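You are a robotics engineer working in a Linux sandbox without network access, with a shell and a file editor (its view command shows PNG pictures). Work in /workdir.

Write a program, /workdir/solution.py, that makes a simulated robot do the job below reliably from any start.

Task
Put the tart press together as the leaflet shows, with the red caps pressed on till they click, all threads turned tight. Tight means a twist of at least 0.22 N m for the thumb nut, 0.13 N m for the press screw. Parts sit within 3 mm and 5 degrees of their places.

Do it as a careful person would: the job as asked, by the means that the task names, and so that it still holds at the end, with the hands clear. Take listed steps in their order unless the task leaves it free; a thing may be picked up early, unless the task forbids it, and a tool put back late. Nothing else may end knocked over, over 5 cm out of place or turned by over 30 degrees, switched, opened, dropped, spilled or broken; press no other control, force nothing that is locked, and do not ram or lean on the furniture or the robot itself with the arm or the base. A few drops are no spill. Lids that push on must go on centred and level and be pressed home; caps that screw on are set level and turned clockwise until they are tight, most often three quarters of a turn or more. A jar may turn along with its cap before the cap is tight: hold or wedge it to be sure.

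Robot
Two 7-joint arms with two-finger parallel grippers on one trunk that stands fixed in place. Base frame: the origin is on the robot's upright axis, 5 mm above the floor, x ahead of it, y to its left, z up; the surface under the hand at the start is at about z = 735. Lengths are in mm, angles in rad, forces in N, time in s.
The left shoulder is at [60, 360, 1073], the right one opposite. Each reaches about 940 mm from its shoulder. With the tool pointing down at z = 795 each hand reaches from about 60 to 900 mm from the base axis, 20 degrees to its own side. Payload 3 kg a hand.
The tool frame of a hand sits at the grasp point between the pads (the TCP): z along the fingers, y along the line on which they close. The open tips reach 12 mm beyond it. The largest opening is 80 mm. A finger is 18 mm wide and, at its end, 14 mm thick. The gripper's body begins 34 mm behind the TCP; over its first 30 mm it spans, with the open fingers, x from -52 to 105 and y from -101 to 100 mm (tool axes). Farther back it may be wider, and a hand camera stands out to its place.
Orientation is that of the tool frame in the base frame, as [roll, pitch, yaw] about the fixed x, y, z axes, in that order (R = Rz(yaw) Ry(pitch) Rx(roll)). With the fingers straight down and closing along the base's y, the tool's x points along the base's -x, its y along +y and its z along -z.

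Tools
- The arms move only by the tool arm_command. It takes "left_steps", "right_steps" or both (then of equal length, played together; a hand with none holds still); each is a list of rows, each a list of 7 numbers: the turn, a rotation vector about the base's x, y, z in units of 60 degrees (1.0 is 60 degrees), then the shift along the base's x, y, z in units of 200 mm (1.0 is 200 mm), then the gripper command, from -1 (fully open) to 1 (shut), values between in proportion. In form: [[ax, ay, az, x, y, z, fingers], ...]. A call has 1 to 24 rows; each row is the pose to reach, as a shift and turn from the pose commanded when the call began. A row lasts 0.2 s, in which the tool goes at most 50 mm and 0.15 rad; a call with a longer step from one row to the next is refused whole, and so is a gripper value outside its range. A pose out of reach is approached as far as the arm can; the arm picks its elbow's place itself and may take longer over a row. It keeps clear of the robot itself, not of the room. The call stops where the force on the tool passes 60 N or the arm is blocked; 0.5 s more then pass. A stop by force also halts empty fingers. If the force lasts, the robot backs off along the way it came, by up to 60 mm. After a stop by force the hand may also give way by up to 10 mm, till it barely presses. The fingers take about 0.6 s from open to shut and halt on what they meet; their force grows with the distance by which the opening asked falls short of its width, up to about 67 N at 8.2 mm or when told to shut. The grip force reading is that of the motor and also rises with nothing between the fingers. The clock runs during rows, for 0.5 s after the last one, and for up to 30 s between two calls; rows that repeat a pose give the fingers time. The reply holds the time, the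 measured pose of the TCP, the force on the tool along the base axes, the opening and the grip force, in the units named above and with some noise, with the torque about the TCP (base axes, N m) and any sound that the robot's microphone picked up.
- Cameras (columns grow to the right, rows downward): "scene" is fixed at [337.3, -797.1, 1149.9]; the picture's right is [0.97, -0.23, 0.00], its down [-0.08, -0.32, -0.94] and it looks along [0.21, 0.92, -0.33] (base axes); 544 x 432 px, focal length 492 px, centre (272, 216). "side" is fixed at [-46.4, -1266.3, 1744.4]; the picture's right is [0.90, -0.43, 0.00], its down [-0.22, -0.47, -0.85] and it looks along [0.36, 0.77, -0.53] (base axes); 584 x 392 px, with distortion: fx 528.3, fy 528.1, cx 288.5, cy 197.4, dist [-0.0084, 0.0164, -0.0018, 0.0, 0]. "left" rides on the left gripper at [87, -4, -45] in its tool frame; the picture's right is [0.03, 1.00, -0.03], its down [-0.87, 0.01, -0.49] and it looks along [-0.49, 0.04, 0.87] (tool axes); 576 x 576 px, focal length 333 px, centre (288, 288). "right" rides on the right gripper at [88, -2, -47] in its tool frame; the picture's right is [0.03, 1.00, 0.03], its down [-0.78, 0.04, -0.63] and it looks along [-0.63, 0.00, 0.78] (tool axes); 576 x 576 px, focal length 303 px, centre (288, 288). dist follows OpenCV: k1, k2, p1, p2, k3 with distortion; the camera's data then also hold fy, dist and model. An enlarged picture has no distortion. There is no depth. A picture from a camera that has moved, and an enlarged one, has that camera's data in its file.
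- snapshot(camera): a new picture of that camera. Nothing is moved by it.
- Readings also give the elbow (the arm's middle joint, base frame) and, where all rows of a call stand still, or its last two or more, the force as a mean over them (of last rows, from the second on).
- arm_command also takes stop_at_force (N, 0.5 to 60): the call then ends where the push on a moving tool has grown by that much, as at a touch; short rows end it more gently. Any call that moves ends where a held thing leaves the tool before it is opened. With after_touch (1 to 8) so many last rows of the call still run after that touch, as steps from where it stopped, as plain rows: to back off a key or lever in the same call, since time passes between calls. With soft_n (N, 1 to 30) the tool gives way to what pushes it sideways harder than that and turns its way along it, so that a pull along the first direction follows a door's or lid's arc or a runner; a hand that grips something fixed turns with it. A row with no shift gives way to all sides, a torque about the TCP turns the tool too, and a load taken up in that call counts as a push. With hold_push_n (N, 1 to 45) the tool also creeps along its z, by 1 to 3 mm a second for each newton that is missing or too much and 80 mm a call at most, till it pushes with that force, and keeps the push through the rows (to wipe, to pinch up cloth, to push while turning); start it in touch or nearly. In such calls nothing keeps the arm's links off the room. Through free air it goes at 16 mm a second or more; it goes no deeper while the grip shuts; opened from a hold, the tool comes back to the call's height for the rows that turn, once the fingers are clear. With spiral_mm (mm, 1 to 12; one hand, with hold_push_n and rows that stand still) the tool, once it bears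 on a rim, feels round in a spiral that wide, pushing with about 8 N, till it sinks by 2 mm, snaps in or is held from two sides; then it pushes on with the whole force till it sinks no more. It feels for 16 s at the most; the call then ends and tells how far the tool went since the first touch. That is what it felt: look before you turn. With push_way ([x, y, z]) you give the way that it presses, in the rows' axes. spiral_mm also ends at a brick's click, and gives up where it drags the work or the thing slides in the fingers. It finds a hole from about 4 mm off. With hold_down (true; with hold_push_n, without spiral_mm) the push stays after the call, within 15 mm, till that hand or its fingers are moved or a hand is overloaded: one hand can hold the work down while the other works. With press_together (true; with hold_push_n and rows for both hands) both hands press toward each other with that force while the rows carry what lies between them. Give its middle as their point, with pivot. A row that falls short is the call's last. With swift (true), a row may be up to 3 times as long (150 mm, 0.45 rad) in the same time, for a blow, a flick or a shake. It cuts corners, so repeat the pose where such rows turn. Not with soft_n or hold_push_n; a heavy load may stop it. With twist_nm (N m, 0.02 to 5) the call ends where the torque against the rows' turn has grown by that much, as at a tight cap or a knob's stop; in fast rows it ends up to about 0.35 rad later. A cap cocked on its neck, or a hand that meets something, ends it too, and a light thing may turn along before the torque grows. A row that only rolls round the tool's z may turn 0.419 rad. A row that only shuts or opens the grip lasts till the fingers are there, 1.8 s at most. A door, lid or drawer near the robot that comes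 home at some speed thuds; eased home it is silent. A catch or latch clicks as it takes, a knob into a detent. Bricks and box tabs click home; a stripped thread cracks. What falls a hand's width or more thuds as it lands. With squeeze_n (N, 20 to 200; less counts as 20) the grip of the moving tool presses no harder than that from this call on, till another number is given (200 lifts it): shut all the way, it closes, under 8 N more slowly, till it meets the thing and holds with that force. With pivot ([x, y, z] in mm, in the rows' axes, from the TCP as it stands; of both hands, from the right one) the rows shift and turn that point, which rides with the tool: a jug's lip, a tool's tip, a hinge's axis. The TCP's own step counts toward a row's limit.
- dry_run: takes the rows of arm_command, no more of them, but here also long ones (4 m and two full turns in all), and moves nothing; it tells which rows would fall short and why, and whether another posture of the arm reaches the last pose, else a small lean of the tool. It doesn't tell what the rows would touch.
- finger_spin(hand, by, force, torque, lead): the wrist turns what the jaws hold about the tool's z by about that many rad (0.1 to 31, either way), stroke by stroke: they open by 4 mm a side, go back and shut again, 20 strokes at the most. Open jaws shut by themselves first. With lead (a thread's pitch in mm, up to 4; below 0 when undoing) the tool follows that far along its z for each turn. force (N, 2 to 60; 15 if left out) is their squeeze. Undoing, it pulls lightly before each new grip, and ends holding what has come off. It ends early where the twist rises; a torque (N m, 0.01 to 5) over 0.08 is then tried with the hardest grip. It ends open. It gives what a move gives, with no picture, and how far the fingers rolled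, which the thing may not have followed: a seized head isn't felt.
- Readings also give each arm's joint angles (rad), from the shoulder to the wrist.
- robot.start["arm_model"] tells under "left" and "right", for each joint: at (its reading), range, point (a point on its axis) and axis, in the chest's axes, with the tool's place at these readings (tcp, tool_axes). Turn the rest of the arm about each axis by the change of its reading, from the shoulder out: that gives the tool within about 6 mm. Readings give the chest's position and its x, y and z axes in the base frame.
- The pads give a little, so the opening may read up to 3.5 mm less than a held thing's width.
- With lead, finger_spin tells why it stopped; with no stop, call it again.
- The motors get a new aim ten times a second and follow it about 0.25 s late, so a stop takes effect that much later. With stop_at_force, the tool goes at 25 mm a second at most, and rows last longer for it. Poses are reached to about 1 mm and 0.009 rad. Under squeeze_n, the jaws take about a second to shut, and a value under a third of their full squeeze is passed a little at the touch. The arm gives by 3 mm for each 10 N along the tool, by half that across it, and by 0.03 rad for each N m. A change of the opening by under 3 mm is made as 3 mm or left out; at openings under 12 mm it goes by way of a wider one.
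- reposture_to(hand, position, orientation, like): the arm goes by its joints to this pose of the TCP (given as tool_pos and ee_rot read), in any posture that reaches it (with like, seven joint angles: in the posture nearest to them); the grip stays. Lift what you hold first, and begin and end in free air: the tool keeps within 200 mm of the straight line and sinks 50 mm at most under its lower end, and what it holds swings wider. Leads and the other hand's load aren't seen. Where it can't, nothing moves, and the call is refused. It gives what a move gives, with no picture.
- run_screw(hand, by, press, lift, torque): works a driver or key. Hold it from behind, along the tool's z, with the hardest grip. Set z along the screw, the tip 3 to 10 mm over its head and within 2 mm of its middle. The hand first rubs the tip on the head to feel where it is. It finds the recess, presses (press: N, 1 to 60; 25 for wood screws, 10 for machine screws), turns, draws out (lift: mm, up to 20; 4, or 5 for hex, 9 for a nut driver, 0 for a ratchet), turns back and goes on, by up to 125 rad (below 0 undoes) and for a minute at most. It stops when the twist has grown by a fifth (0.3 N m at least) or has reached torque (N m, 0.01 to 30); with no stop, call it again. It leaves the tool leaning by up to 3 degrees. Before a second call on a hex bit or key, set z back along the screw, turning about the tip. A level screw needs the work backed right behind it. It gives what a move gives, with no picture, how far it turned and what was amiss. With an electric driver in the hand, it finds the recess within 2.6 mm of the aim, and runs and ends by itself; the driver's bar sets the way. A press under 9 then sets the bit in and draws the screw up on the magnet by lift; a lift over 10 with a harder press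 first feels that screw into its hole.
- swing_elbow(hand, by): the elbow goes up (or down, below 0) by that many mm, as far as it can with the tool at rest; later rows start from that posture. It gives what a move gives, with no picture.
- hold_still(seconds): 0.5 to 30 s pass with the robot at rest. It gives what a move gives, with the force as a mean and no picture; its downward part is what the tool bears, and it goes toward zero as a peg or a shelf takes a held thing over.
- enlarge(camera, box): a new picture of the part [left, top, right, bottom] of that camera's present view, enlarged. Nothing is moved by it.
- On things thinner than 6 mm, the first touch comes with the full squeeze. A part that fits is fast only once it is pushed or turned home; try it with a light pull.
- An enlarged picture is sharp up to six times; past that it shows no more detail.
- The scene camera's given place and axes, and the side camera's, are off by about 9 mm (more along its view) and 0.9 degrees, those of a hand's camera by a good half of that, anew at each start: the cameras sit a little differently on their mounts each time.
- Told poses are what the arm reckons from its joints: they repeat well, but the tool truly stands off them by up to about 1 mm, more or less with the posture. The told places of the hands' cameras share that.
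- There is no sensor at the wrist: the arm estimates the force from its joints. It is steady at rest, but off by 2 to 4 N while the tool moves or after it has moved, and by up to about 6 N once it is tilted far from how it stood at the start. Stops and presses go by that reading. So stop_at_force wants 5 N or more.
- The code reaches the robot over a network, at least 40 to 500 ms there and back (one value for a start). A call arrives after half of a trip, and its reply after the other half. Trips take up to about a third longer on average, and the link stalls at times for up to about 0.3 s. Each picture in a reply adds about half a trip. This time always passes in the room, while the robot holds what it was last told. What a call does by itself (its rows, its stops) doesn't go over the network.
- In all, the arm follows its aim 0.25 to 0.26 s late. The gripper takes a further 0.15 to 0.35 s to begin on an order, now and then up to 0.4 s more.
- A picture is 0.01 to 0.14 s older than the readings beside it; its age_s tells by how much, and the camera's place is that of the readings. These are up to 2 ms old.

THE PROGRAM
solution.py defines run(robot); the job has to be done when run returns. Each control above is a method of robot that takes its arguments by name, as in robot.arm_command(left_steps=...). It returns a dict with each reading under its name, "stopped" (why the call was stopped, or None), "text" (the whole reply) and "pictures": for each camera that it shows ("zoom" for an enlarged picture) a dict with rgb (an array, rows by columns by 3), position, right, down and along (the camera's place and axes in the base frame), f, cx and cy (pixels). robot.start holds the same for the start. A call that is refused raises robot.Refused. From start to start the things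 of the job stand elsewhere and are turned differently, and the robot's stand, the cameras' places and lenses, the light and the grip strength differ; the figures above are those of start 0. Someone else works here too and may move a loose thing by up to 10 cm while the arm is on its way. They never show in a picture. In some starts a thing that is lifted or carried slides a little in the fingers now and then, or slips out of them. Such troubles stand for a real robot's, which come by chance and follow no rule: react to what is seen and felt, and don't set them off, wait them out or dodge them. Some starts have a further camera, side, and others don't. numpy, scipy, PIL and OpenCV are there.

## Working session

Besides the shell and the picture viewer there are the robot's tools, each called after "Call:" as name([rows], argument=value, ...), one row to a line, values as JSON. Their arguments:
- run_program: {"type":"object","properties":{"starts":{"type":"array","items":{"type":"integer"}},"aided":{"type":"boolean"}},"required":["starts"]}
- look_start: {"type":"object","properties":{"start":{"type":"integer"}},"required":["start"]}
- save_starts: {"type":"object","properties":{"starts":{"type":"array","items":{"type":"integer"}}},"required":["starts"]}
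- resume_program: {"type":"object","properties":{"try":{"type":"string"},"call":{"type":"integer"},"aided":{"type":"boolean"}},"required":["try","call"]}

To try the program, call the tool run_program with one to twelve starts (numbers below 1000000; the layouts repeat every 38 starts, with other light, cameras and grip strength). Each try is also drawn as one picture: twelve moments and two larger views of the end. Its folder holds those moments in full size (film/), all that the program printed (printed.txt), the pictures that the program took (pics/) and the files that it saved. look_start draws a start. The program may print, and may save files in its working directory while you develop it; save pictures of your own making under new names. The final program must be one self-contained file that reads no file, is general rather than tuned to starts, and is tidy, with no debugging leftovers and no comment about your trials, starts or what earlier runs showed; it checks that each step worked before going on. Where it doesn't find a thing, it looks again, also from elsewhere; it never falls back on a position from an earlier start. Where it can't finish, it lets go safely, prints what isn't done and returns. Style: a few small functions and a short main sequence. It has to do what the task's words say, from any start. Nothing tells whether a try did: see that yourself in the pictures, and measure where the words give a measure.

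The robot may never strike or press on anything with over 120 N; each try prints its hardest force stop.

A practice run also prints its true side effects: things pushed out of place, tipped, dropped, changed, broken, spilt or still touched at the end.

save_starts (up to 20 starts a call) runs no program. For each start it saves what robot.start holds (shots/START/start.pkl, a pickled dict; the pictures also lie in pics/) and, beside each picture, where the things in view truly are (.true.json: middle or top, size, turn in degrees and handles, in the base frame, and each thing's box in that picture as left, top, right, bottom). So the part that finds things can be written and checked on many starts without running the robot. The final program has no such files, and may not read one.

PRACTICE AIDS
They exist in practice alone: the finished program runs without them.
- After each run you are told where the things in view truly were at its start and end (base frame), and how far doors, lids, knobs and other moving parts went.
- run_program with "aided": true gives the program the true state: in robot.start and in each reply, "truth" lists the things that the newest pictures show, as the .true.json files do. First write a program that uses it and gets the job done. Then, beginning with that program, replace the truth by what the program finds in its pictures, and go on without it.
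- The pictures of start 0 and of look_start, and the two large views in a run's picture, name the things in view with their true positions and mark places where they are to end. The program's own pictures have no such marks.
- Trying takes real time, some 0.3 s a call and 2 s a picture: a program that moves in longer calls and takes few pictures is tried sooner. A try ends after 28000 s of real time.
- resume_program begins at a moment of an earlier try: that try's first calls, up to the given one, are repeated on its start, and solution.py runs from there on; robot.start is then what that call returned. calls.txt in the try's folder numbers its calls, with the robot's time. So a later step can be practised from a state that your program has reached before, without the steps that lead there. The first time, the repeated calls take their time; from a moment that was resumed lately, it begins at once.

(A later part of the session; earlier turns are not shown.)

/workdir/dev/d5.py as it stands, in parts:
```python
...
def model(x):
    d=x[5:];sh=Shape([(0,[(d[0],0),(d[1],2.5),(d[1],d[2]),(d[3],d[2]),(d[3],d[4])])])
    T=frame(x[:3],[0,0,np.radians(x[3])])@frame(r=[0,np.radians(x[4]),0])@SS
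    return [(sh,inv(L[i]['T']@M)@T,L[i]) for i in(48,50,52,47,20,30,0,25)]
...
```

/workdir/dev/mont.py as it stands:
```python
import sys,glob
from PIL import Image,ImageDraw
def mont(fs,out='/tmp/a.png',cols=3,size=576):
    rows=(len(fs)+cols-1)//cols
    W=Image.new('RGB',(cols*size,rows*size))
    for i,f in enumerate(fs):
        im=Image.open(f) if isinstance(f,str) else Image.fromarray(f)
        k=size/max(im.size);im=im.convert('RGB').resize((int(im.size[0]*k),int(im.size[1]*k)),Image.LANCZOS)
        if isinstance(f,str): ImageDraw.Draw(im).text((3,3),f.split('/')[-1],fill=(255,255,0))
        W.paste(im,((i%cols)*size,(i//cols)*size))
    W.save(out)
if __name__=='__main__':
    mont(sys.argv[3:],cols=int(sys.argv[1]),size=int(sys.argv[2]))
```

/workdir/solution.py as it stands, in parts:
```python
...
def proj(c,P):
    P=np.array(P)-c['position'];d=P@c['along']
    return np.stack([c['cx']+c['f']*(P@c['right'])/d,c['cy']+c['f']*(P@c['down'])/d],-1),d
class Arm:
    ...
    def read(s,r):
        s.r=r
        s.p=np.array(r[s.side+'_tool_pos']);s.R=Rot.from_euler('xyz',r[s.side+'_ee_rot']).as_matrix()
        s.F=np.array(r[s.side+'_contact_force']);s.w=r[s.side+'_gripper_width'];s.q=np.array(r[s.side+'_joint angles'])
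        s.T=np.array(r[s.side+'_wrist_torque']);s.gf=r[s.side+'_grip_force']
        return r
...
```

Call:
run_program(starts=[0,1,2,3,4,5,6,7,8,9,10,11], aided=true)

```text
start 0: the program ran to its end; ended at 53 s after 31 calls; force stops 0; side effects: none; picture: runs/008_start0/film.png
truly, at the start (base frame, mm): press die middle [605.0, 419.0, 744.0], turned -105.0 degrees; fluted tart tin middle [374.0, -148.0, 743.0], turned -85.0 degrees; press plunger middle [523.0, 28.0, 762.0], turned -65.0 degrees; stop sleeve middle [620.0, -232.0, 756.0], turned -159.0 degrees; guide bush middle [441.0, -84.0, 744.0], turned 46.0 degrees; press die middle [780.0, -194.0, 744.0], turned -137.0 degrees; fluted tart tin middle [481.0, 70.0, 743.0], turned -95.0 degrees; press plunger middle [466.0, 390.0, 762.0], turned -29.0 degrees; stop sleeve middle [751.0, 198.0, 756.0], turned -109.0 degrees; guide bush middle [568.0, -328.0, 744.0], turned -138.0 degrees; ram bar middle [668.0, 79.0, 740.0], turned -79.0 degrees; thrust pad middle [456.0, 153.0, 743.0], turned 27.0 degrees; press bridge middle [741.0, 17.0, 742.0], turned -86.0 degrees; plunger cap middle [729.0, -179.0, 743.0], turned -91.0 degrees; thumb nut middle [809.0, -46.0, 742.0], turned 1.0 degrees; plunger cap middle [748.0, -146.0, 743.0], turned -89.0 degrees
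truly, at the end (base frame, mm): press die middle [605.0, 419.0, 744.0], turned -105.0 degrees; fluted tart tin middle [374.0, -148.0, 743.0], turned -85.0 degrees; press plunger middle [523.0, 28.0, 762.0], turned -65.0 degrees; stop sleeve middle [620.0, -232.0, 756.0], turned -159.0 degrees; guide bush middle [441.0, -84.0, 744.0], turned 46.0 degrees; press die middle [780.0, -194.0, 744.0], turned -137.0 degrees; fluted tart tin middle [481.0, 70.0, 743.0], turned -95.0 degrees; press plunger middle [466.0, 390.0, 762.0], turned -29.0 degrees; stop sleeve middle [751.0, 198.0, 756.0], turned -109.0 degrees; guide bush middle [568.0, -328.0, 744.0], turned -138.0 degrees; ram bar middle [668.0, 79.0, 740.0], turned -79.0 degrees; thrust pad middle [456.0, 153.0, 743.0], turned 27.0 degrees; press bridge middle [741.0, 17.0, 742.0], turned -86.0 degrees; plunger cap middle [729.0, -179.0, 743.0], turned -91.0 degrees; thumb nut middle [809.0, -46.0, 742.0], turned 1.0 degrees; plunger cap middle [748.0, -146.0, 743.0], turned -89.0 degrees

start 1: the program ran to its end; ended at 49 s after 31 calls; force stops 0; side effects: none; picture: runs/008_start1/film.png
truly, at the start (base frame, mm): press die middle [714.0, -170.0, 758.0], turned -178.0 degrees; fluted tart tin middle [668.0, -114.0, 757.0], turned -142.0 degrees; press plunger middle [702.0, 253.0, 778.0], turned -140.0 degrees; stop sleeve middle [522.0, -320.0, 771.0], turned -88.0 degrees; guide bush middle [460.0, -182.0, 759.0], turned 49.0 degrees; press die middle [599.0, 406.0, 758.0], turned 68.0 degrees; fluted tart tin middle [558.0, 228.0, 757.0], turned -134.0 degrees; press plunger middle [391.0, 119.0, 778.0], turned 141.0 degrees; stop sleeve middle [545.0, -274.0, 771.0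], turned -27.0 degrees; guide bush middle [664.0, -206.0, 759.0], turned 101.0 degrees; ram bar middle [659.0, 58.0, 754.0], turned -84.0 degrees; thrust pad middle [397.0, -126.0, 757.0], turned -92.0 degrees; press bridge middle [740.0, 29.0, 756.0], turned -88.0 degrees; plunger cap middle [454.0, 34.0, 757.0], turned 129.0 degrees; thumb nut middle [476.0, -269.0, 756.0], turned -166.0 degrees; plunger cap middle [318.0, -294.0, 757.0], turned 106.0 degrees
truly, at the end (base frame, mm): press die middle [714.0, -170.0, 758.0], turned -178.0 degrees; fluted tart tin middle [668.0, -114.0, 757.0], turned -142.0 degrees; press plunger middle [702.0, 253.0, 778.0], turned -140.0 degrees; stop sleeve middle [522.0, -320.0, 771.0], turned -88.0 degrees; guide bush middle [460.0, -182.0, 759.0], turned 49.0 degrees; press die middle [599.0, 406.0, 758.0], turned 68.0 degrees; fluted tart tin middle [558.0, 228.0, 757.0], turned -134.0 degrees; press plunger middle [391.0, 119.0, 778.0], turned 141.0 degrees; stop sleeve middle [545.0, -274.0, 771.0], turned -27.0 degrees; guide bush middle [664.0, -206.0, 759.0], turned 101.0 degrees; ram bar middle [659.0, 58.0, 754.0], turned -84.0 degrees; thrust pad middle [397.0, -126.0, 757.0], turned -92.0 degrees; press bridge middle [740.0, 29.0, 756.0], turned -88.0 degrees; plunger cap middle [454.0, 34.0, 757.0], turned 129.0 degrees; thumb nut middle [476.0, -269.0, 756.0], turned -166.0 degrees; plunger cap middle [318.0, -294.0, 757.0], turned 106.0 degrees

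start 2: the program crashed; ended at 0 s after 1 calls; force stops 0; side effects: none; picture: runs/008_start2/film.png
truly, at the start (base frame, mm): press die middle [847.0, -317.0, 751.0], turned -31.0 degrees; fluted tart tin middle [910.0, -250.0, 751.0], turned -113.0 degrees; press plunger middle [772.0, 248.0, 771.0], turned -74.0 degrees; stop sleeve middle [778.0, 489.0, 764.0], turned 162.0 degrees; guide bush middle [421.0, -121.0, 752.0], turned 105.0 degrees; press die middle [433.0, 149.0, 751.0], turned -145.0 degrees; fluted tart tin middle [528.0, 293.0, 751.0], turned -114.0 degrees; press plunger middle [545.0, -142.0, 771.0], turned -79.0 degrees; stop sleeve middle [683.0, -160.0, 764.0], turned 145.0 degrees; guide bush middle [583.0, -178.0, 752.0], turned 152.0 degrees; ram bar middle [767.0, -48.0, 748.0], turned -78.0 degrees; thrust pad middle [447.0, 7.0, 751.0], turned 129.0 degrees; press bridge middle [672.0, 131.0, 750.0], turned -80.0 degrees; plunger cap middle [485.0, 113.0, 751.0], turned 116.0 degrees; thumb nut middle [580.0, 438.0, 750.0], turned 152.0 degrees; plunger cap middle [754.0, -355.0, 751.0], turned 33.0 degrees
truly, at the end (base frame, mm): press die middle [847.0, -317.0, 751.0], turned -31.0 degrees; fluted tart tin middle [910.0, -250.0, 751.0], turned -113.0 degrees; press plunger middle [772.0, 248.0, 771.0], turned -74.0 degrees; stop sleeve middle [778.0, 489.0, 764.0], turned 162.0 degrees; guide bush middle [421.0, -121.0, 752.0], turned 105.0 degrees; press die middle [433.0, 149.0, 751.0], turned -145.0 degrees; fluted tart tin middle [528.0, 293.0, 751.0], turned -114.0 degrees; press plunger middle [545.0, -142.0, 771.0], turned -79.0 degrees; stop sleeve middle [683.0, -160.0, 764.0], turned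 145.0 degrees; guide bush middle [583.0, -178.0, 752.0], turned 152.0 degrees; ram bar middle [767.0, -48.0, 748.0], turned -78.0 degrees; thrust pad middle [447.0, 7.0, 751.0], turned 129.0 degrees; press bridge middle [672.0, 131.0, 750.0], turned -80.0 degrees; plunger cap middle [485.0, 113.0, 751.0], turned 116.0 degrees; thumb nut middle [580.0, 438.0, 750.0], turned 152.0 degrees; plunger cap middle [754.0, -355.0, 751.0], turned 33.0 degrees
Traceback (most recent call last):
  File "solution.py", line 49, in run
    L.go([330,340,1100],att(0))
    ~~~~^^^^^^^^^^^^^^^^^^^^^^^
  File "solution.py", line 32, in go
    r=s.read(s.robot.arm_command(**{s.side+'_steps':rows[:24]},**kw))
             ~~~~~~~~~~~~~~~~~~~^^^^^^^^^^^^^^^^^^^^^^^^^^^^^^^^^^^^
Refused: -1.005 is not a number from -1 to 1

start 3: the program ran to its end; ended at 44 s after 31 calls; force stops 0; side effects: none; picture: runs/008_start3/film.png
truly, at the start (base frame, mm): press die middle [447.0, 325.0, 754.0], turned -175.0 degrees; fluted tart tin middle [822.0, -199.0, 754.0], turned 52.0 degrees; press plunger middle [527.0, -32.0, 773.0], turned -119.0 degrees; stop sleeve middle [493.0, 35.0, 766.0], turned -104.0 degrees; guide bush middle [385.0, -199.0, 755.0], turned 87.0 degrees; press die middle [438.0, -115.0, 754.0], turned 153.0 degrees; fluted tart tin middle [541.0, -99.0, 754.0], turned 102.0 degrees; press plunger middle [834.0, 365.0, 773.0], turned -107.0 degrees; stop sleeve middle [601.0, -167.0, 766.0], turned -173.0 degrees; guide bush middle [583.0, 309.0, 755.0], turned -8.0 degrees; ram bar middle [703.0, 83.0, 751.0], turned -96.0 degrees; thrust pad middle [423.0, 228.0, 754.0], turned 44.0 degrees; press bridge middle [775.0, 141.0, 753.0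], turned -99.0 degrees; plunger cap middle [461.0, -354.0, 754.0], turned 62.0 degrees; thumb nut middle [801.0, -126.0, 753.0], turned 151.0 degrees; plunger cap middle [706.0, 394.0, 754.0], turned 164.0 degrees
truly, at the end (base frame, mm): press die middle [447.0, 325.0, 754.0], turned -175.0 degrees; fluted tart tin middle [822.0, -199.0, 754.0], turned 52.0 degrees; press plunger middle [527.0, -32.0, 773.0], turned -119.0 degrees; stop sleeve middle [493.0, 35.0, 766.0], turned -104.0 degrees; guide bush middle [385.0, -199.0, 755.0], turned 87.0 degrees; press die middle [438.0, -115.0, 754.0], turned 153.0 degrees; fluted tart tin middle [541.0, -99.0, 754.0], turned 102.0 degrees; press plunger middle [834.0, 365.0, 773.0], turned -107.0 degrees; stop sleeve middle [601.0, -167.0, 766.0], turned -173.0 degrees; guide bush middle [583.0, 309.0, 755.0], turned -8.0 degrees; ram bar middle [703.0, 83.0, 751.0], turned -96.0 degrees; thrust pad middle [423.0, 228.0, 754.0], turned 44.0 degrees; press bridge middle [775.0, 141.0, 753.0], turned -99.0 degrees; plunger cap middle [461.0, -354.0, 754.0], turned 62.0 degrees; thumb nut middle [801.0, -126.0, 753.0], turned 151.0 degrees; plunger cap middle [706.0, 394.0, 754.0], turned 164.0 degrees

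start 4: the program crashed; ended at 0 s after 1 calls; force stops 0; side effects: none; picture: runs/008_start4/film.png
truly, at the start (base frame, mm): press die middle [407.0, 218.0, 754.0], turned -71.0 degrees; fluted tart tin middle [529.0, -118.0, 754.0], turned -156.0 degrees; press plunger middle [561.0, 553.0, 774.0], turned 57.0 degrees; stop sleeve middle [468.0, 27.0, 767.0], turned 13.0 degrees; guide bush middle [786.0, -218.0, 755.0], turned 100.0 degrees; press die middle [586.0, 471.0, 754.0], turned 66.0 degrees; fluted tart tin middle [355.0, 333.0, 754.0], turned -43.0 degrees; press plunger middle [778.0, 472.0, 774.0], turned -68.0 degrees; stop sleeve middle [510.0, 123.0, 767.0], turned -64.0 degrees; guide bush middle [795.0, -74.0, 755.0], turned 152.0 degrees; ram bar middle [754.0, 193.0, 751.0], turned 98.0 degrees; thrust pad middle [484.0, 198.0, 754.0], turned -178.0 degrees; press bridge middle [675.0, 216.0, 753.0], turned 109.0 degrees; plunger cap middle [593.0, 391.0, 754.0], turned 155.0 degrees; thumb nut middle [657.0, 73.0, 753.0], turned -40.0 degrees; plunger cap middle [645.0, 167.0, 754.0], turned 4.0 degrees
truly, at the end (base frame, mm): press die middle [407.0, 218.0, 754.0], turned -71.0 degrees; fluted tart tin middle [529.0, -118.0, 754.0], turned -156.0 degrees; press plunger middle [561.0, 553.0, 774.0], turned 57.0 degrees; stop sleeve middle [468.0, 27.0, 767.0], turned 13.0 degrees; guide bush middle [786.0, -218.0, 755.0], turned 100.0 degrees; press die middle [586.0, 471.0, 754.0], turned 66.0 degrees; fluted tart tin middle [355.0, 333.0, 754.0], turned -43.0 degrees; press plunger middle [778.0, 472.0, 774.0], turned -68.0 degrees; stop sleeve middle [510.0, 123.0, 767.0], turned -64.0 degrees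; guide bush middle [795.0, -74.0, 755.0], turned 152.0 degrees; ram bar middle [754.0, 193.0, 751.0], turned 98.0 degrees; thrust pad middle [484.0, 198.0, 754.0], turned -178.0 degrees; press bridge middle [675.0, 216.0, 753.0], turned 109.0 degrees; plunger cap middle [593.0, 391.0, 754.0], turned 155.0 degrees; thumb nut middle [657.0, 73.0, 753.0], turned -40.0 degrees; plunger cap middle [645.0, 167.0, 754.0], turned 4.0 degrees
Traceback (most recent call last):
  File "solution.py", line 49, in run
    L.go([330,340,1100],att(0))
    ~~~~^^^^^^^^^^^^^^^^^^^^^^^
  File "solution.py", line 32, in go
    r=s.read(s.robot.arm_command(**{s.side+'_steps':rows[:24]},**kw))
             ~~~~~~~~~~~~~~~~~~~^^^^^^^^^^^^^^^^^^^^^^^^^^^^^^^^^^^^
Refused: -1.0025 is not a number from -1 to 1

start 5: the program ran to its end; ended at 48 s after 31 calls; force stops 0; side effects: none; picture: runs/008_start5/film.png
truly, at the start (base frame, mm): press die middle [616.0, 401.0, 742.0], turned -177.0 degrees; fluted tart tin middle [546.0, -106.0, 741.0], turned 159.0 degrees; press plunger middle [520.0, -406.0, 760.0], turned 123.0 degrees; stop sleeve middle [660.0, 220.0, 754.0], turned -68.0 degrees; guide bush middle [678.0, -159.0, 743.0], turned 29.0 degrees; press die middle [543.0, 269.0, 742.0], turned 21.0 degrees; fluted tart tin middle [548.0, -26.0, 741.0], turned 135.0 degrees; press plunger middle [838.0, -208.0, 760.0], turned -172.0 degrees; stop sleeve middle [889.0, 374.0, 754.0], turned -140.0 degrees; guide bush middle [456.0, 54.0, 743.0], turned -25.0 degrees; ram bar middle [795.0, 154.0, 739.0], turned -75.0 degrees; thrust pad middle [419.0, 184.0, 741.0], turned 0.0 degrees; press bridge middle [714.0, -4.0, 741.0], turned 92.0 degrees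; plunger cap middle [414.0, -298.0, 741.0], turned -46.0 degrees; thumb nut middle [691.0, 159.0, 741.0], turned -57.0 degrees; plunger cap middle [638.0, -209.0, 741.0], turned 6.0 degrees
truly, at the end (base frame, mm): press die middle [616.0, 401.0, 742.0], turned -177.0 degrees; fluted tart tin middle [546.0, -106.0, 741.0], turned 159.0 degrees; press plunger middle [520.0, -406.0, 760.0], turned 123.0 degrees; stop sleeve middle [660.0, 220.0, 754.0], turned -68.0 degrees; guide bush middle [678.0, -159.0, 743.0], turned 29.0 degrees; press die middle [543.0, 269.0, 742.0], turned 21.0 degrees; fluted tart tin middle [548.0, -26.0, 741.0], turned 135.0 degrees; press plunger middle [838.0, -208.0, 760.0], turned -172.0 degrees; stop sleeve middle [889.0, 374.0, 754.0], turned -140.0 degrees; guide bush middle [456.0, 54.0, 743.0], turned -25.0 degrees; ram bar middle [795.0, 154.0, 739.0], turned -75.0 degrees; thrust pad middle [419.0, 184.0, 741.0], turned 0.0 degrees; press bridge middle [714.0, -4.0, 741.0], turned 92.0 degrees; plunger cap middle [414.0, -298.0, 741.0], turned -46.0 degrees; thumb nut middle [691.0, 159.0, 741.0], turned -57.0 degrees; plunger cap middle [638.0, -209.0, 741.0], turned 6.0 degrees

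start 6: the program ran to its end; ended at 47 s after 31 calls; force stops 0; side effects: none; picture: runs/008_start6/film.png
truly, at the start (base frame, mm): press die middle [632.0, -181.0, 751.0], turned -65.0 degrees; fluted tart tin middle [730.0, -146.0, 750.0], turned -67.0 degrees; press plunger middle [572.0, 191.0, 769.0], turned 165.0 degrees; stop sleeve middle [696.0, -269.0, 763.0], turned -19.0 degrees; guide bush middle [694.0, 85.0, 751.0], turned 22.0 degrees; press die middle [563.0, 300.0, 751.0], turned -112.0 degrees; fluted tart tin middle [570.0, -359.0, 750.0], turned -38.0 degrees; press plunger middle [515.0, -101.0, 769.0], turned 131.0 degrees; stop sleeve middle [701.0, 177.0, 763.0], turned 36.0 degrees; guide bush middle [730.0, -425.0, 751.0], turned -12.0 degrees; ram bar middle [808.0, 47.0, 747.0], turned 91.0 degrees; thrust pad middle [500.0, 47.0, 750.0], turned 140.0 degrees; press bridge middle [452.0, -134.0, 749.0], turned 110.0 degrees; plunger cap middle [636.0, 362.0, 750.0], turned -7.0 degrees; thumb nut middle [717.0, 9.0, 749.0], turned 6.0 degrees; plunger cap middle [746.0, -209.0, 750.0], turned 93.0 degrees
truly, at the end (base frame, mm): press die middle [632.0, -181.0, 751.0], turned -65.0 degrees; fluted tart tin middle [730.0, -146.0, 750.0], turned -67.0 degrees; press plunger middle [572.0, 191.0, 769.0], turned 165.0 degrees; stop sleeve middle [696.0, -269.0, 763.0], turned -19.0 degrees; guide bush middle [694.0, 85.0, 751.0], turned 22.0 degrees; press die middle [563.0, 300.0, 751.0], turned -112.0 degrees; fluted tart tin middle [570.0, -359.0, 750.0], turned -38.0 degrees; press plunger middle [515.0, -101.0, 769.0], turned 131.0 degrees; stop sleeve middle [701.0, 177.0, 763.0], turned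 36.0 degrees; guide bush middle [730.0, -425.0, 751.0], turned -12.0 degrees; ram bar middle [808.0, 47.0, 747.0], turned 91.0 degrees; thrust pad middle [500.0, 47.0, 750.0], turned 140.0 degrees; press bridge middle [452.0, -134.0, 749.0], turned 110.0 degrees; plunger cap middle [636.0, 362.0, 750.0], turned -7.0 degrees; thumb nut middle [717.0, 9.0, 749.0], turned 6.0 degrees; plunger cap middle [746.0, -209.0, 750.0], turned 93.0 degrees

start 7: the program crashed; ended at 0 s after 1 calls; force stops 0; side effects: none; picture: runs/008_start7/film.png
truly, at the start (base frame, mm): press die middle [503.0, -248.0, 744.0], turned 147.0 degrees; fluted tart tin middle [677.0, -268.0, 744.0], turned -27.0 degrees; press plunger middle [645.0, 287.0, 763.0], turned -3.0 degrees; stop sleeve middle [415.0, -116.0, 756.0], turned -9.0 degrees; guide bush middle [556.0, -288.0, 745.0], turned 81.0 degrees; press die middle [787.0, 176.0, 744.0], turned -82.0 degrees; fluted tart tin middle [494.0, -54.0, 744.0], turned 4.0 degrees; press plunger middle [563.0, 245.0, 763.0], turned 24.0 degrees; stop sleeve middle [825.0, -241.0, 756.0], turned 155.0 degrees; guide bush middle [698.0, 404.0, 745.0], turned 141.0 degrees; ram bar middle [762.0, -27.0, 741.0], turned 100.0 degrees; thrust pad middle [459.0, -18.0, 744.0], turned 154.0 degrees; press bridge middle [684.0, 104.0, 743.0], turned 99.0 degrees; plunger cap middle [713.0, -191.0, 744.0], turned -159.0 degrees; thumb nut middle [425.0, 187.0, 743.0], turned 137.0 degrees; plunger cap middle [653.0, -197.0, 744.0], turned 2.0 degrees
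truly, at the end (base frame, mm): press die middle [503.0, -248.0, 744.0], turned 147.0 degrees; fluted tart tin middle [677.0, -268.0, 744.0], turned -27.0 degrees; press plunger middle [645.0, 287.0, 763.0], turned -3.0 degrees; stop sleeve middle [415.0, -116.0, 756.0], turned -9.0 degrees; guide bush middle [556.0, -288.0, 745.0], turned 81.0 degrees; press die middle [787.0, 176.0, 744.0], turned -82.0 degrees; fluted tart tin middle [494.0, -54.0, 744.0], turned 4.0 degrees; press plunger middle [563.0, 245.0, 763.0], turned 24.0 degrees; stop sleeve middle [825.0, -241.0, 756.0], turned 155.0 degrees; guide bush middle [698.0, 404.0, 745.0], turned 141.0 degrees; ram bar middle [762.0, -27.0, 741.0], turned 100.0 degrees; thrust pad middle [459.0, -18.0, 744.0], turned 154.0 degrees; press bridge middle [684.0, 104.0, 743.0], turned 99.0 degrees; plunger cap middle [713.0, -191.0, 744.0], turned -159.0 degrees; thumb nut middle [425.0, 187.0, 743.0], turned 137.0 degrees; plunger cap middle [653.0, -197.0, 744.0], turned 2.0 degrees
Traceback (most recent call last):
  File "solution.py", line 49, in run
    L.go([330,340,1100],att(0))
    ~~~~^^^^^^^^^^^^^^^^^^^^^^^
  File "solution.py", line 32, in go
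    r=s.read(s.robot.arm_command(**{s.side+'_steps':rows[:24]},**kw))
             ~~~~~~~~~~~~~~~~~~~^^^^^^^^^^^^^^^^^^^^^^^^^^^^^^^^^^^^
Refused: -1.0025 is not a number from -1 to 1

start 8: the program ran to its end; ended at 54 s after 31 calls; force stops 0; side effects: none; picture: runs/008_start8/film.png
truly, at the start (base frame, mm): press die middle [446.0, -85.0, 748.0], turned 53.0 degrees; fluted tart tin middle [551.0, -311.0, 747.0], turned -158.0 degrees; press plunger middle [677.0, -300.0, 767.0], turned 145.0 degrees; stop sleeve middle [410.0, 101.0, 760.0], turned 113.0 degrees; guide bush middle [352.0, -41.0, 749.0], turned 138.0 degrees; press die middle [444.0, -255.0, 748.0], turned 111.0 degrees; fluted tart tin middle [525.0, 262.0, 747.0], turned -110.0 degrees; press plunger middle [772.0, -314.0, 767.0], turned 127.0 degrees; stop sleeve middle [842.0, 222.0, 760.0], turned 40.0 degrees; guide bush middle [403.0, -439.0, 749.0], turned -64.0 degrees; ram bar middle [750.0, -84.0, 745.0], turned -99.0 degrees; thrust pad middle [752.0, 206.0, 748.0], turned 102.0 degrees; press bridge middle [681.0, -41.0, 747.0], turned 88.0 degrees; plunger cap middle [685.0, 189.0, 747.0], turned 168.0 degrees; thumb nut middle [566.0, -230.0, 747.0], turned 1.0 degrees; plunger cap middle [721.0, -410.0, 747.0], turned -150.0 degrees
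truly, at the end (base frame, mm): press die middle [446.0, -85.0, 748.0], turned 53.0 degrees; fluted tart tin middle [551.0, -311.0, 747.0], turned -158.0 degrees; press plunger middle [677.0, -300.0, 767.0], turned 145.0 degrees; stop sleeve middle [410.0, 101.0, 760.0], turned 113.0 degrees; guide bush middle [352.0, -41.0, 749.0], turned 138.0 degrees; press die middle [444.0, -255.0, 748.0], turned 111.0 degrees; fluted tart tin middle [525.0, 262.0, 747.0], turned -110.0 degrees; press plunger middle [772.0, -314.0, 767.0], turned 127.0 degrees; stop sleeve middle [842.0, 222.0, 760.0], turned 40.0 degrees; guide bush middle [403.0, -439.0, 749.0], turned -64.0 degrees; ram bar middle [750.0, -84.0, 745.0], turned -99.0 degrees; thrust pad middle [752.0, 206.0, 748.0], turned 102.0 degrees; press bridge middle [681.0, -41.0, 747.0], turned 88.0 degrees; plunger cap middle [685.0, 189.0, 747.0], turned 168.0 degrees; thumb nut middle [566.0, -230.0, 747.0], turned 1.0 degrees; plunger cap middle [721.0, -410.0, 747.0], turned -150.0 degrees

start 9: the program crashed; ended at 0 s after 1 calls; force stops 0; side effects: none; picture: runs/008_start9/film.png
truly, at the start (base frame, mm): press die middle [873.0, -316.0, 748.0], turned -7.0 degrees; fluted tart tin middle [504.0, -30.0, 748.0], turned -46.0 degrees; press plunger middle [651.0, 179.0, 767.0], turned -39.0 degrees; stop sleeve middle [765.0, -254.0, 760.0], turned 73.0 degrees; guide bush middle [454.0, 199.0, 749.0], turned -155.0 degrees; press die middle [521.0, 55.0, 748.0], turned 50.0 degrees; fluted tart tin middle [799.0, 240.0, 748.0], turned -180.0 degrees; press plunger middle [708.0, 285.0, 767.0], turned 61.0 degrees; stop sleeve middle [792.0, -299.0, 760.0], turned 114.0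 degrees; guide bush middle [668.0, -430.0, 749.0], turned -106.0 degrees; ram bar middle [807.0, -18.0, 745.0], turned 104.0 degrees; thrust pad middle [535.0, -430.0, 748.0], turned -65.0 degrees; press bridge middle [708.0, -26.0, 747.0], turned -100.0 degrees; plunger cap middle [456.0, -136.0, 748.0], turned 45.0 degrees; thumb nut middle [721.0, -248.0, 747.0], turned 143.0 degrees; plunger cap middle [657.0, -276.0, 748.0], turned -91.0 degrees
truly, at the end (base frame, mm): press die middle [873.0, -316.0, 748.0], turned -7.0 degrees; fluted tart tin middle [504.0, -30.0, 748.0], turned -46.0 degrees; press plunger middle [651.0, 179.0, 767.0], turned -39.0 degrees; stop sleeve middle [765.0, -254.0, 760.0], turned 73.0 degrees; guide bush middle [454.0, 199.0, 749.0], turned -155.0 degrees; press die middle [521.0, 55.0, 748.0], turned 50.0 degrees; fluted tart tin middle [799.0, 240.0, 748.0], turned -180.0 degrees; press plunger middle [708.0, 285.0, 767.0], turned 61.0 degrees; stop sleeve middle [792.0, -299.0, 760.0], turned 114.0 degrees; guide bush middle [668.0, -430.0, 749.0], turned -106.0 degrees; ram bar middle [807.0, -18.0, 745.0], turned 104.0 degrees; thrust pad middle [535.0, -430.0, 748.0], turned -65.0 degrees; press bridge middle [708.0, -26.0, 747.0], turned -100.0 degrees; plunger cap middle [456.0, -136.0, 748.0], turned 45.0 degrees; thumb nut middle [721.0, -248.0, 747.0], turned 143.0 degrees; plunger cap middle [657.0, -276.0, 748.0], turned -91.0 degrees
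Traceback (most recent call last):
  File "solution.py", line 49, in run
    L.go([330,340,1100],att(0))
    ~~~~^^^^^^^^^^^^^^^^^^^^^^^
  File "solution.py", line 32, in go
    r=s.read(s.robot.arm_command(**{s.side+'_steps':rows[:24]},**kw))
             ~~~~~~~~~~~~~~~~~~~^^^^^^^^^^^^^^^^^^^^^^^^^^^^^^^^^^^^
Refused: -1.0025 is not a number from -1 to 1

start 10: the program ran to its end; ended at 47 s after 31 calls; force stops 0; side effects: none; picture: runs/008_start10/film.png
truly, at the start (base frame, mm): press die middle [701.0, 333.0, 749.0], turned -30.0 degrees; fluted tart tin middle [765.0, 373.0, 748.0], turned 48.0 degrees; press plunger middle [674.0, 229.0, 768.0], turned -171.0 degrees; stop sleeve middle [730.0, -253.0, 761.0], turned 26.0 degrees; guide bush middle [467.0, -137.0, 750.0], turned -174.0 degrees; press die middle [695.0, -191.0, 749.0], turned 165.0 degrees; fluted tart tin middle [522.0, 311.0, 748.0], turned -11.0 degrees; press plunger middle [466.0, 239.0, 768.0], turned -7.0 degrees; stop sleeve middle [430.0, 66.0, 761.0], turned -132.0 degrees; guide bush middle [652.0, 44.0, 750.0], turned -171.0 degrees; ram bar middle [702.0, 46.0, 745.0], turned -88.0 degrees; thrust pad middle [793.0, -142.0, 748.0], turned -176.0 degrees; press bridge middle [752.0, 59.0, 747.0], turned -88.0 degrees; plunger cap middle [761.0, -315.0, 748.0], turned -28.0 degrees; thumb nut middle [517.0, 30.0, 747.0], turned 13.0 degrees; plunger cap middle [662.0, -63.0, 748.0], turned 157.0 degrees
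truly, at the end (base frame, mm): press die middle [701.0, 333.0, 749.0], turned -30.0 degrees; fluted tart tin middle [765.0, 373.0, 748.0], turned 48.0 degrees; press plunger middle [674.0, 229.0, 768.0], turned -171.0 degrees; stop sleeve middle [730.0, -253.0, 761.0], turned 26.0 degrees; guide bush middle [467.0, -137.0, 750.0], turned -174.0 degrees; press die middle [695.0, -191.0, 749.0], turned 165.0 degrees; fluted tart tin middle [522.0, 311.0, 748.0], turned -11.0 degrees; press plunger middle [466.0, 239.0, 768.0], turned -7.0 degrees; stop sleeve middle [430.0, 66.0, 761.0], turned -132.0 degrees; guide bush middle [652.0, 44.0, 750.0], turned -171.0 degrees; ram bar middle [702.0, 46.0, 745.0], turned -88.0 degrees; thrust pad middle [793.0, -142.0, 748.0], turned -176.0 degrees; press bridge middle [752.0, 59.0, 747.0], turned -88.0 degrees; plunger cap middle [761.0, -315.0, 748.0], turned -28.0 degrees; thumb nut middle [517.0, 30.0, 747.0], turned 13.0 degrees; plunger cap middle [662.0, -63.0, 748.0], turned 157.0 degrees

start 11: the program ran to its end; ended at 41 s after 31 calls; force stops 0; side effects: none; picture: runs/008_start11/film.png
truly, at the start (base frame, mm): press die middle [458.0, 165.0, 755.0], turned -5.0 degrees; fluted tart tin middle [472.0, -117.0, 755.0], turned -146.0 degrees; press plunger middle [538.0, 152.0, 774.0], turned -108.0 degrees; stop sleeve middle [784.0, -118.0, 767.0], turned 113.0 degrees; guide bush middle [708.0, 444.0, 756.0], turned 174.0 degrees; press die middle [709.0, -101.0, 755.0], turned -100.0 degrees; fluted tart tin middle [536.0, 80.0, 755.0], turned 83.0 degrees; press plunger middle [533.0, -15.0, 774.0], turned 112.0 degrees; stop sleeve middle [779.0, 538.0, 767.0],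 turned -63.0 degrees; guide bush middle [608.0, -111.0, 756.0], turned 41.0 degrees; ram bar middle [740.0, 280.0, 752.0], turned 83.0 degrees; thrust pad middle [624.0, 374.0, 755.0], turned -44.0 degrees; press bridge middle [826.0, 54.0, 754.0], turned 76.0 degrees; plunger cap middle [447.0, -271.0, 755.0], turned 78.0 degrees; thumb nut middle [488.0, 48.0, 754.0], turned 17.0 degrees; plunger cap middle [571.0, -289.0, 755.0], turned -59.0 degrees
truly, at the end (base frame, mm): press die middle [458.0, 165.0, 755.0], turned -5.0 degrees; fluted tart tin middle [472.0, -117.0, 755.0], turned -146.0 degrees; press plunger middle [538.0, 152.0, 774.0], turned -108.0 degrees; stop sleeve middle [784.0, -118.0, 767.0], turned 113.0 degrees; guide bush middle [708.0, 444.0, 756.0], turned 174.0 degrees; press die middle [709.0, -101.0, 755.0], turned -100.0 degrees; fluted tart tin middle [536.0, 80.0, 755.0], turned 83.0 degrees; press plunger middle [533.0, -15.0, 774.0], turned 112.0 degrees; stop sleeve middle [779.0, 538.0, 767.0], turned -63.0 degrees; guide bush middle [608.0, -111.0, 756.0], turned 41.0 degrees; ram bar middle [740.0, 280.0, 752.0], turned 83.0 degrees; thrust pad middle [624.0, 374.0, 755.0], turned -44.0 degrees; press bridge middle [826.0, 54.0, 754.0], turned 76.0 degrees; plunger cap middle [447.0, -271.0, 755.0], turned 78.0 degrees; thumb nut middle [488.0, 48.0, 754.0], turned 17.0 degrees; plunger cap middle [571.0, -289.0, 755.0], turned -59.0 degrees
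```

```bash
df -h /workdir | tail -1
```

```text
/dev/vda        252G  2.0G   80G   3% /
```

```bash
cd /workdir
mkdir -p dev/src; cat > dev/src/a_geom.py <<'E'
"""Put the tart press together.

The hand cameras are calibrated on the finger pads and the press base, and every part is found by
fitting its edge model. Each part is looked at again before it is gripped, measured in the
fingers, set in by touch and checked in its seat. Lengths are in mm, poses are 4 x 4 matrices.
"""
from dataclasses import dataclass
from itertools import product

import cv2
import numpy as np
from numpy.linalg import inv, norm
from scipy import ndimage
from scipy.spatial.transform import Rotation


class Trouble(Exception):
    """A step did not work."""


# ---------------------------------------------------------------- geometry

def frame(at=(0, 0, 0), turn=(0, 0, 0)):
    pose = np.eye(4)
    pose[:3, 3] = at
    pose[:3, :3] = cv2.Rodrigues(np.array(turn, float))[0]
    return pose


def rise(z):
    return frame((0, 0, z))


def yawed(angle):
    return frame(turn=(0, 0, angle))


def pitched(angle):
    return frame(turn=(0, angle, 0))


def apply(pose, points):
    return points @ pose[:3, :3].T + pose[:3, 3]


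def turn_of(pose):
    return Rotation.from_matrix(pose[:3, :3]).as_rotvec()


def unit(vectors):
    return vectors / np.maximum(norm(vectors, axis=-1, keepdims=True), 1e-9)


def spread(low, high, step):
    return np.linspace(low, high, int(np.ceil(norm(np.subtract(high, low)) / step)) + 1)


def grid(*axes):
    return np.stack(np.meshgrid(*axes, indexing="ij"), -1)


def circle(x, radius, z, count):
    """Points on a level circle, and their tangents."""
    angle = np.arange(count) * 2 * np.pi / count
    cos, sin = np.cos(angle), np.sin(angle)
    return np.c_[x + radius * cos, radius * sin, z + 0 * cos], np.c_[-sin, cos, 0 * cos]


def line(start, end, step=2):
    """Points on a straight edge, and their tangents."""
    points = spread(start, end, step)[1:-1]
    return points, np.tile(unit(np.subtract(end, start)), (len(points), 1))


class Shape:
    """Turned bodies and boxes, less turned holes. A turned form is (x, [(radius, z), ...])."""

    def __init__(self, turned=(), holes=(), boxes=(), scale=1.0):
        self.turned = [(x * scale, np.array(form) * scale) for x, form in turned]
        self.holes = [(x * scale, np.array(form) * scale) for x, form in holes]
        self.boxes = [np.array(box) * scale for box in boxes]
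        self.creases = [circle(x, radius, z, int(20 + 2 * radius))
                        for x, form in self.turned + self.holes for radius, z in form]
        for box in self.boxes:
            corners = grid(*box.T).reshape(-1, 3)
            self.creases += [line(a, b, norm(b - a) ** 0.5 / 5) for a, b in product(corners, repeat=2)
                             if (a != b).sum() == 1 and (a <= b).all()]
        skin = [circle(x, radius, z, int(6 + 2 * radius))[0] for x, form in self.turned
                for a, b in zip(form, [*form[1:], (0, form[-1, 1])]) for radius, z in spread(a, b, 5)]
        skin += [grid(*(spread(a, b, 6) for a, b in box.T)).reshape(-1, 3) for box in self.boxes]
        self.cloud = np.vstack(skin)
        self.height = self.cloud[:, 2].max()
        self.radius = self.cloud[:, 1].max()

    def scaled(self, scale):
        return Shape(self.turned, self.holes, self.boxes, scale)

    def contains(self, points):
        def depth(x, form):
            radius = np.interp(points[..., 2], form[:, 1], form[:, 0], -1, -1)
            return radius - np.hypot(points[..., 0] - x, points[..., 1])

        inside = np.zeros(points.shape[:-1], bool)
        for body in self.turned:
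            inside |= depth(*body) > 0.1
        for low, high in self.boxes:
            inside |= ((points > low) & (points < high)).all(-1)
        for hole in self.holes:
            inside &= depth(*hole) < -0.1
        return inside

    def hides(self, points, eye):
        """Which of the points this shape hides from the eye."""
        steps = np.geomspace(0.4, 150, 40)[:, None]
        return self.contains(points[:, None] + unit(eye - points)[:, None] * steps).any(1)

    def edges(self, eye):
        """Points and tangents of the creases and outlines that the eye sees."""
        found = list(self.creases)
        for x, form in self.turned:
            away, bearing = np.hypot(eye[0] - x, eye[1]), np.arctan2(eye[1], eye[0] - x)
            for (r0, z0), (r1, z1) in zip(form, form[1:]):
                graze = r0 + (eye[2] - z0) * (r1 - r0) / max(z1 - z0, 1e-6)
                if z1 - z0 > 4 and abs(graze) < away:
                    for angle in bearing + np.arccos(graze / away) * np.array([-1, 1]):
                        cos, sin = np.cos(angle), np.sin(angle)
                        found.append(line((x + r0 * cos, r0 * sin, z0), (x + r1 * cos, r1 * sin, z1)))
        points, tangents = (np.vstack(column) for column in zip(*found))
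        seen = ~self.hides(points, eye)
        return points[seen], tangents[seen]


def pair(x, form):
    return [(-x, form), (x, form)]


def hand_boxes(opening):
    """The room that the hand takes up, in its tool frame: six finger pieces, then the body."""
    half = opening / 2
    finger = [((-9, half, -6), (9, half + 15, 12)), ((-10, half + 6, -15), (10, half + 21, -5)),
              ((-11, half + 10, -35), (11, half + 27, -14))]
    other = [((a[0], -b[1], a[2]), (b[0], -a[1], b[2])) for a, b in finger]
    body = [((-23, -104, -50), (23, 104, -34)), ((-32, -105, -125), (32, 105, -50)),
            ((-53, -19, -85), (-20, 19, -45)), ((76, -24, -90), (120, 24, -44)),
            ((30, -12, -105), (80, 12, -68)), ((-70, -70, -260), (70, 70, -112))]
    return np.array(finger + other + body, float)


E
cat > dev/src/b_parts.py <<'E'
# ---------------------------------------------------------------- the parts, at scale 1

POST_X, RING_X, POST_TOP, PLATE = 105, 48, 122, 20
SLAB = ((-125, -17, 0), (125, 17, 12))
SHAPES = {
    "base": Shape(pair(RING_X, [(34, 0), (34, 7)])
                  + pair(POST_X, [(5.9, 0), (5.9, 101.6), (4, 101.6), (4, 120.3), (3, POST_TOP)]),
                  pair(RING_X, [(28.8, 0), (28.8, 3.8), (30, 7)]), [((-144.3, -49.5, -PLATE), (144.3, 49.5, 0))]),
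    "die": Shape([(0, [(27.9, 0), (27.9, 19)])], [(0, [(17.3, 6.2), (22.7, 19)])]),
    "tin": Shape([(0, [(17.1, 0), (23.8, 18)])], [(0, [(16.7, 2.8), (23, 18)])]),
    "plunger": Shape([(0, [(15.2, 0), (22.1, 17), (11, 17), (11, 36), (4.95, 36), (4.95, 55.7), (3, 59)])]),
    "sleeve": Shape([(0, [(12.95, 0), (12.95, 44.6)])], [(0, [(6.5, 0), (6.5, 44.6)])]),
    "ram bar": Shape([], pair(POST_X, [(9.8, 0), (9.8, 11), (10.8, 12)])
                     + pair(RING_X, [(5.5, 0), (5.5, 11), (6.5, 12)])
                     + [(0, [(7.4, 0), (7.4, 11), (8.4, 12)])], [SLAB]),
    "bush": Shape([(0, [(8.9, 0), (8.9, 11.2), (13.4, 11.2), (13.4, 20.8)])], [(0, [(6.5, 0), (6.5, 20.8)])]),
    "cap": Shape([(0, [(10.95, 0), (10.95, 15), (8, 18)])]),
    "pad": Shape([(0, [(7, 0), (7, 8), (11.95, 8), (11.95, 17), (11, 18)])]),
    "bridge": Shape([(0, [(13.9, 12), (13.9, 15.5)])],
                    pair(POST_X, [(4.5, 0), (4.5, 11), (5.5, 12)]) + [(0, [(7, 0), (7, 14.5), (8.3, 15.5)])], [SLAB]),
    "nut": Shape([(0, [(8.2, 0), (8.2, 5.5), (15.3, 5.5), (15.3, 16)])], [(0, [(4.4, 0), (4.4, 16)])]),
    "screw": Shape([(0, [(4, 0), (5.9, 2.5), (5.9, 57), (23.2, 57), (23.2, 73.5)])]),
}


@dataclass
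class Kind:
    colour: str
    rim: float          # height of its clearest level edge
    seats: tuple        # x of its seats on the base
    level: float        # height of its seats over the plate
    grip: float         # height of the TCP on the part
    width: float        # its width there
    squeeze: float = 40


RINGS, POSTS = (-RING_X, RING_X), (-POST_X, POST_X)
KINDS = {               # in the leaflet's order
    "die": Kind("grey", 19, RINGS, 0, 22, 56),
    "tin": Kind("dark", 18, RINGS, 6, 27, 48, 20),
    "plunger": Kind("grey", 17, RINGS, 9, 34, 22),
    "sleeve": Kind("dark", 44.6, POSTS, 0, 45, 26),
    "ram bar": Kind("grey", 12, (0,), 45, 14.5, 34, 200),
    "bush": Kind("brass", 20.8, POSTS, 46, 23, 27),
    "cap": Kind("red", 15, RINGS, 57, 16, 22),
    "pad": Kind("blue", 17, (0,), 49, 22, 24),
    "bridge": Kind("green", 12, (0,), 102, 14.5, 34, 200),
    "nut": Kind("dark", 16, POSTS, 114, 16, 31),
    "screw": Kind("dark", 73.5, (0,), 67, 69, 46, 200),
}


@dataclass(eq=False)
class Thing:
    name: str
    shape: Shape
    pose: np.ndarray
    score: float = 0.0

    @property
    def at(self):
        return self.pose[:3, 3]

    @property
    def cloud(self):
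        return apply(self.pose, self.shape.cloud)


E
cat > dev/src/c_vision.py <<'E'
# ---------------------------------------------------------------- fitting edge models to pictures

def sample(image, pixels):
    return cv2.remap(image, pixels.astype("f4"), None, cv2.INTER_LINEAR)


class View:
    """A picture from a hand camera, with the state of that hand."""

    def __init__(self, picture, arm):
        self.arm, self.hand, self.opening = arm, arm.pose, arm.opening
        axes = np.c_[picture["right"], picture["down"], picture["along"]]
        self.told = frame(picture["position"], turn_of(axes))
        self.f, self.centre = picture["f"], np.array([picture["cx"], picture["cy"]]) - 0.5
        self.image = cv2.GaussianBlur(np.log(picture["rgb"].astype("f4") + 20), (0, 0), 0.7)
        self.mask_hand()

    @property
    def camera(self):
        return self.told @ self.arm.mount

    def pixels(self, points):
        """Pixels of points that are given in the camera's frame."""
        return points[..., :2] / np.maximum(points[..., 2:], 1) * self.f + self.centre

    def project(self, points):
        return self.pixels(apply(inv(self.camera), points))

    def mask_hand(self):
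        self.open = np.zeros(self.image.shape[:2], "u1")
        self.open[3:-3, 3:-3] = 1
        for box in hand_boxes(self.opening)[:7]:
            corners = self.project(apply(self.hand, grid(*box.T).reshape(-1, 3)))
            cv2.fillConvexPoly(self.open, cv2.convexHull(corners.astype("i4")), 0)
        self.open = cv2.erode(self.open, np.ones((5, 5), "u1"))

    def shows(self, pixels):
        return sample(self.open, pixels[None])[0] > 0

    def outline(self, shape, pose, others=()):
        """The shape's edge points that are in sight, with their pixels and normals."""
        camera = self.camera
        points, tangents = shape.edges(apply(inv(pose), camera[:3, 3]))
        pixels = self.project(apply(pose, points))
        normals = unit(self.project(apply(pose, points + 0.1 * tangents)) - pixels)[:, ::-1] * (1, -1)
        seen = self.shows(pixels)
        for other in others:
            back = inv(other.pose)
            seen[seen] = ~other.shape.hides(apply(back @ pose, points[seen]), apply(back, camera[:3, 3]))
        return points[seen], pixels[seen], normals[seen]

    def edge_offsets(self, pixels, normals, reach):
        """How far along each normal the clearest near edge lies, in pixels; nan for none."""
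        steps = np.arange(-np.ceil(reach) - 1, np.ceil(reach) + 1.1, 0.5)
        colours = sample(self.image, pixels[:, None] + normals[:, None] * steps[:, None])
        slope = norm(colours[:, 2:] - colours[:, :-2], axis=2)
        steps, before, here, after = steps[2:-2], slope[:, :-2], slope[:, 1:-1], slope[:, 2:]
        peaks = (here >= before) & (here > after) & (here > 0.035)
        merit = peaks * np.sqrt(here) * np.exp(-(steps / reach) ** 2)
        offsets = steps + 0.25 * (before - after) / np.minimum(before - 2 * here + after, -1e-6)
        best = np.arange(len(pixels)), merit.argmax(1)
        return np.where(merit[best] > 0, offsets[best], np.nan)


def fit(sightings, guess, reaches, doubt, others=()):
    """Tune numbers till the model's edges lie on those of the pictures.

    sightings(numbers) lists (view, shape, pose); edges are sought within each reach (mm) in turn.
    doubt is how far each number may be off. Returns the numbers and the share of edges met.
    """
    def misses(numbers, matches):
        out = [(numbers - guess) / doubt]
        for (view, _, pose), (points, pixels, normals, weight) in zip(sightings(numbers), matches):
            out.append(((view.project(apply(pose, points)) - pixels) * normals).sum(1) * weight)
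        return np.concatenate(out)

    numbers = guess = np.array(guess, float)
    for reach in reaches:
        matches, count, met = [], 0, 0
        for view, shape, pose in sightings(numbers):
            points, pixels, normals = view.outline(shape, pose, others)
            offsets, size = np.zeros(0), 1
            if len(points):
                size = np.median(apply(inv(view.camera) @ pose, points)[:, 2]) / view.f
                offsets = view.edge_offsets(pixels, normals, max(reach / size, 1.5))
            good = np.isfinite(offsets)
            matches.append((points[good], (pixels + normals * offsets[:, None])[good], normals[good], min(size, 0.4)))
            count, met = count + len(points), met + (abs(offsets) < max(0.6 / size, 0.8)).sum()
        miss = misses(numbers, matches)
        slopes = np.array([misses(numbers + step, matches) - miss for step in np.eye(len(guess)) * 1e-4]).T / 1e-4
        change = np.zeros(len(guess))
        for _ in range(12):
            weight = 1 / (1 + (4 * (miss + slopes @ change) / reach) ** 2)
            weight[:len(guess)] = 1
            change = -np.linalg.solve(slopes.T * weight @ slopes, slopes.T * weight @ miss)
        numbers = numbers + change
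    return numbers, met / max(count, 30)


def refine(thing, views, doubt, reaches=(3, 2, 1, 0.6), others=()):
    """The thing as the views show it; doubt is its shift and turn in the base's axes."""
    middle = frame(thing.cloud.mean(0))

    def moved(numbers):
        return middle @ frame(numbers[:3], numbers[3:]) @ inv(middle) @ thing.pose

    numbers, score = fit(lambda numbers: [(view, thing.shape, moved(numbers)) for view in views],
                         np.zeros(6), reaches, np.maximum(doubt, 1e-6), others)
    return Thing(thing.name, thing.shape, moved(numbers), score)


def best_shift(shape, pose, views, shifts, blur=1.0):
    """The pose, moved by that one of the shifts which lays it on the most edges, and its merit."""
    merit, count = np.zeros(len(shifts)), 0
    for view in views:
        points, _, normals = view.outline(shape, pose)
        if len(points):
            points = apply(pose, points)
            across = normals * max(blur * view.f / norm(points[0] - view.camera[:3, 3]), 1)
            pixels = view.project(points + shifts[:, None])
            step = norm(sample(view.image, pixels + across) - sample(view.image, pixels - across), axis=2)
            merit += (step ** 2 / (step ** 2 + 0.1) * sample(view.open, pixels)).sum(1)
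            count += len(points)
    return frame(shifts[merit.argmax()]) @ pose, merit.max() / max(count, 30)


E
cat > dev/off.py <<'E'
# offline helpers: load sources and logged pictures
import glob,pickle,types,sys,time,numpy as np,cv2
sys.path.insert(0,'/workdir/dev')
from mont import mont
np.set_printoptions(precision=2,suppress=True,linewidth=200)
for f in sorted(glob.glob('/workdir/dev/src/[a-y]*.py')): exec(compile(open(f).read(),f,'exec'))
def load(path):
    L=pickle.load(open(path,'rb'));arms={s:types.SimpleNamespace(side=s,mount=np.eye(4),sign=1 if s=='left' else -1) for s in('left','right')};V=[];truth=None
    for l in L:
        if not isinstance(l,dict): truth=l;continue
        a=arms[l['side']];a.pose=np.eye(4);a.pose[:3,:3]=l['R'];a.pose[:3,3]=l['p'];a.opening=l['w']
        if 'mount' in l: a.mount=l['mount']
        v=View(l,a);v.rgb=l['rgb'];v.tag=l['tag'];V.append(v)
    return V,arms,truth
def overlay(v,things,others=()):
    im=v.rgb.copy()
    for t in things:
        for u in v.outline(t.shape,t.pose,others)[1]: cv2.circle(im,tuple((u*16).round().astype(int)),12,(255,0,255),-1,cv2.LINE_AA,4)
    return im
NAMES={'press die':'die','fluted tart tin':'tin','press plunger':'plunger','stop sleeve':'sleeve','guide bush':'bush','ram bar':'ram bar','thrust pad':'pad','press bridge':'bridge','plunger cap':'cap','thumb nut':'nut'}
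E
cd dev; python3 - <<'E'
from off import *
ims=[]
for s in (1,5,8,11):
    V,A,T=load(f'../runs/008_start{s}/log.pkl')
    for i in (1,7,9,14):
        v=V[i];ims.append((v.rgb*(0.6+0.4*v.open[...,None])).astype('u1'))
mont(ims,cols=4,size=380)
E
```

```text
(no output)
```

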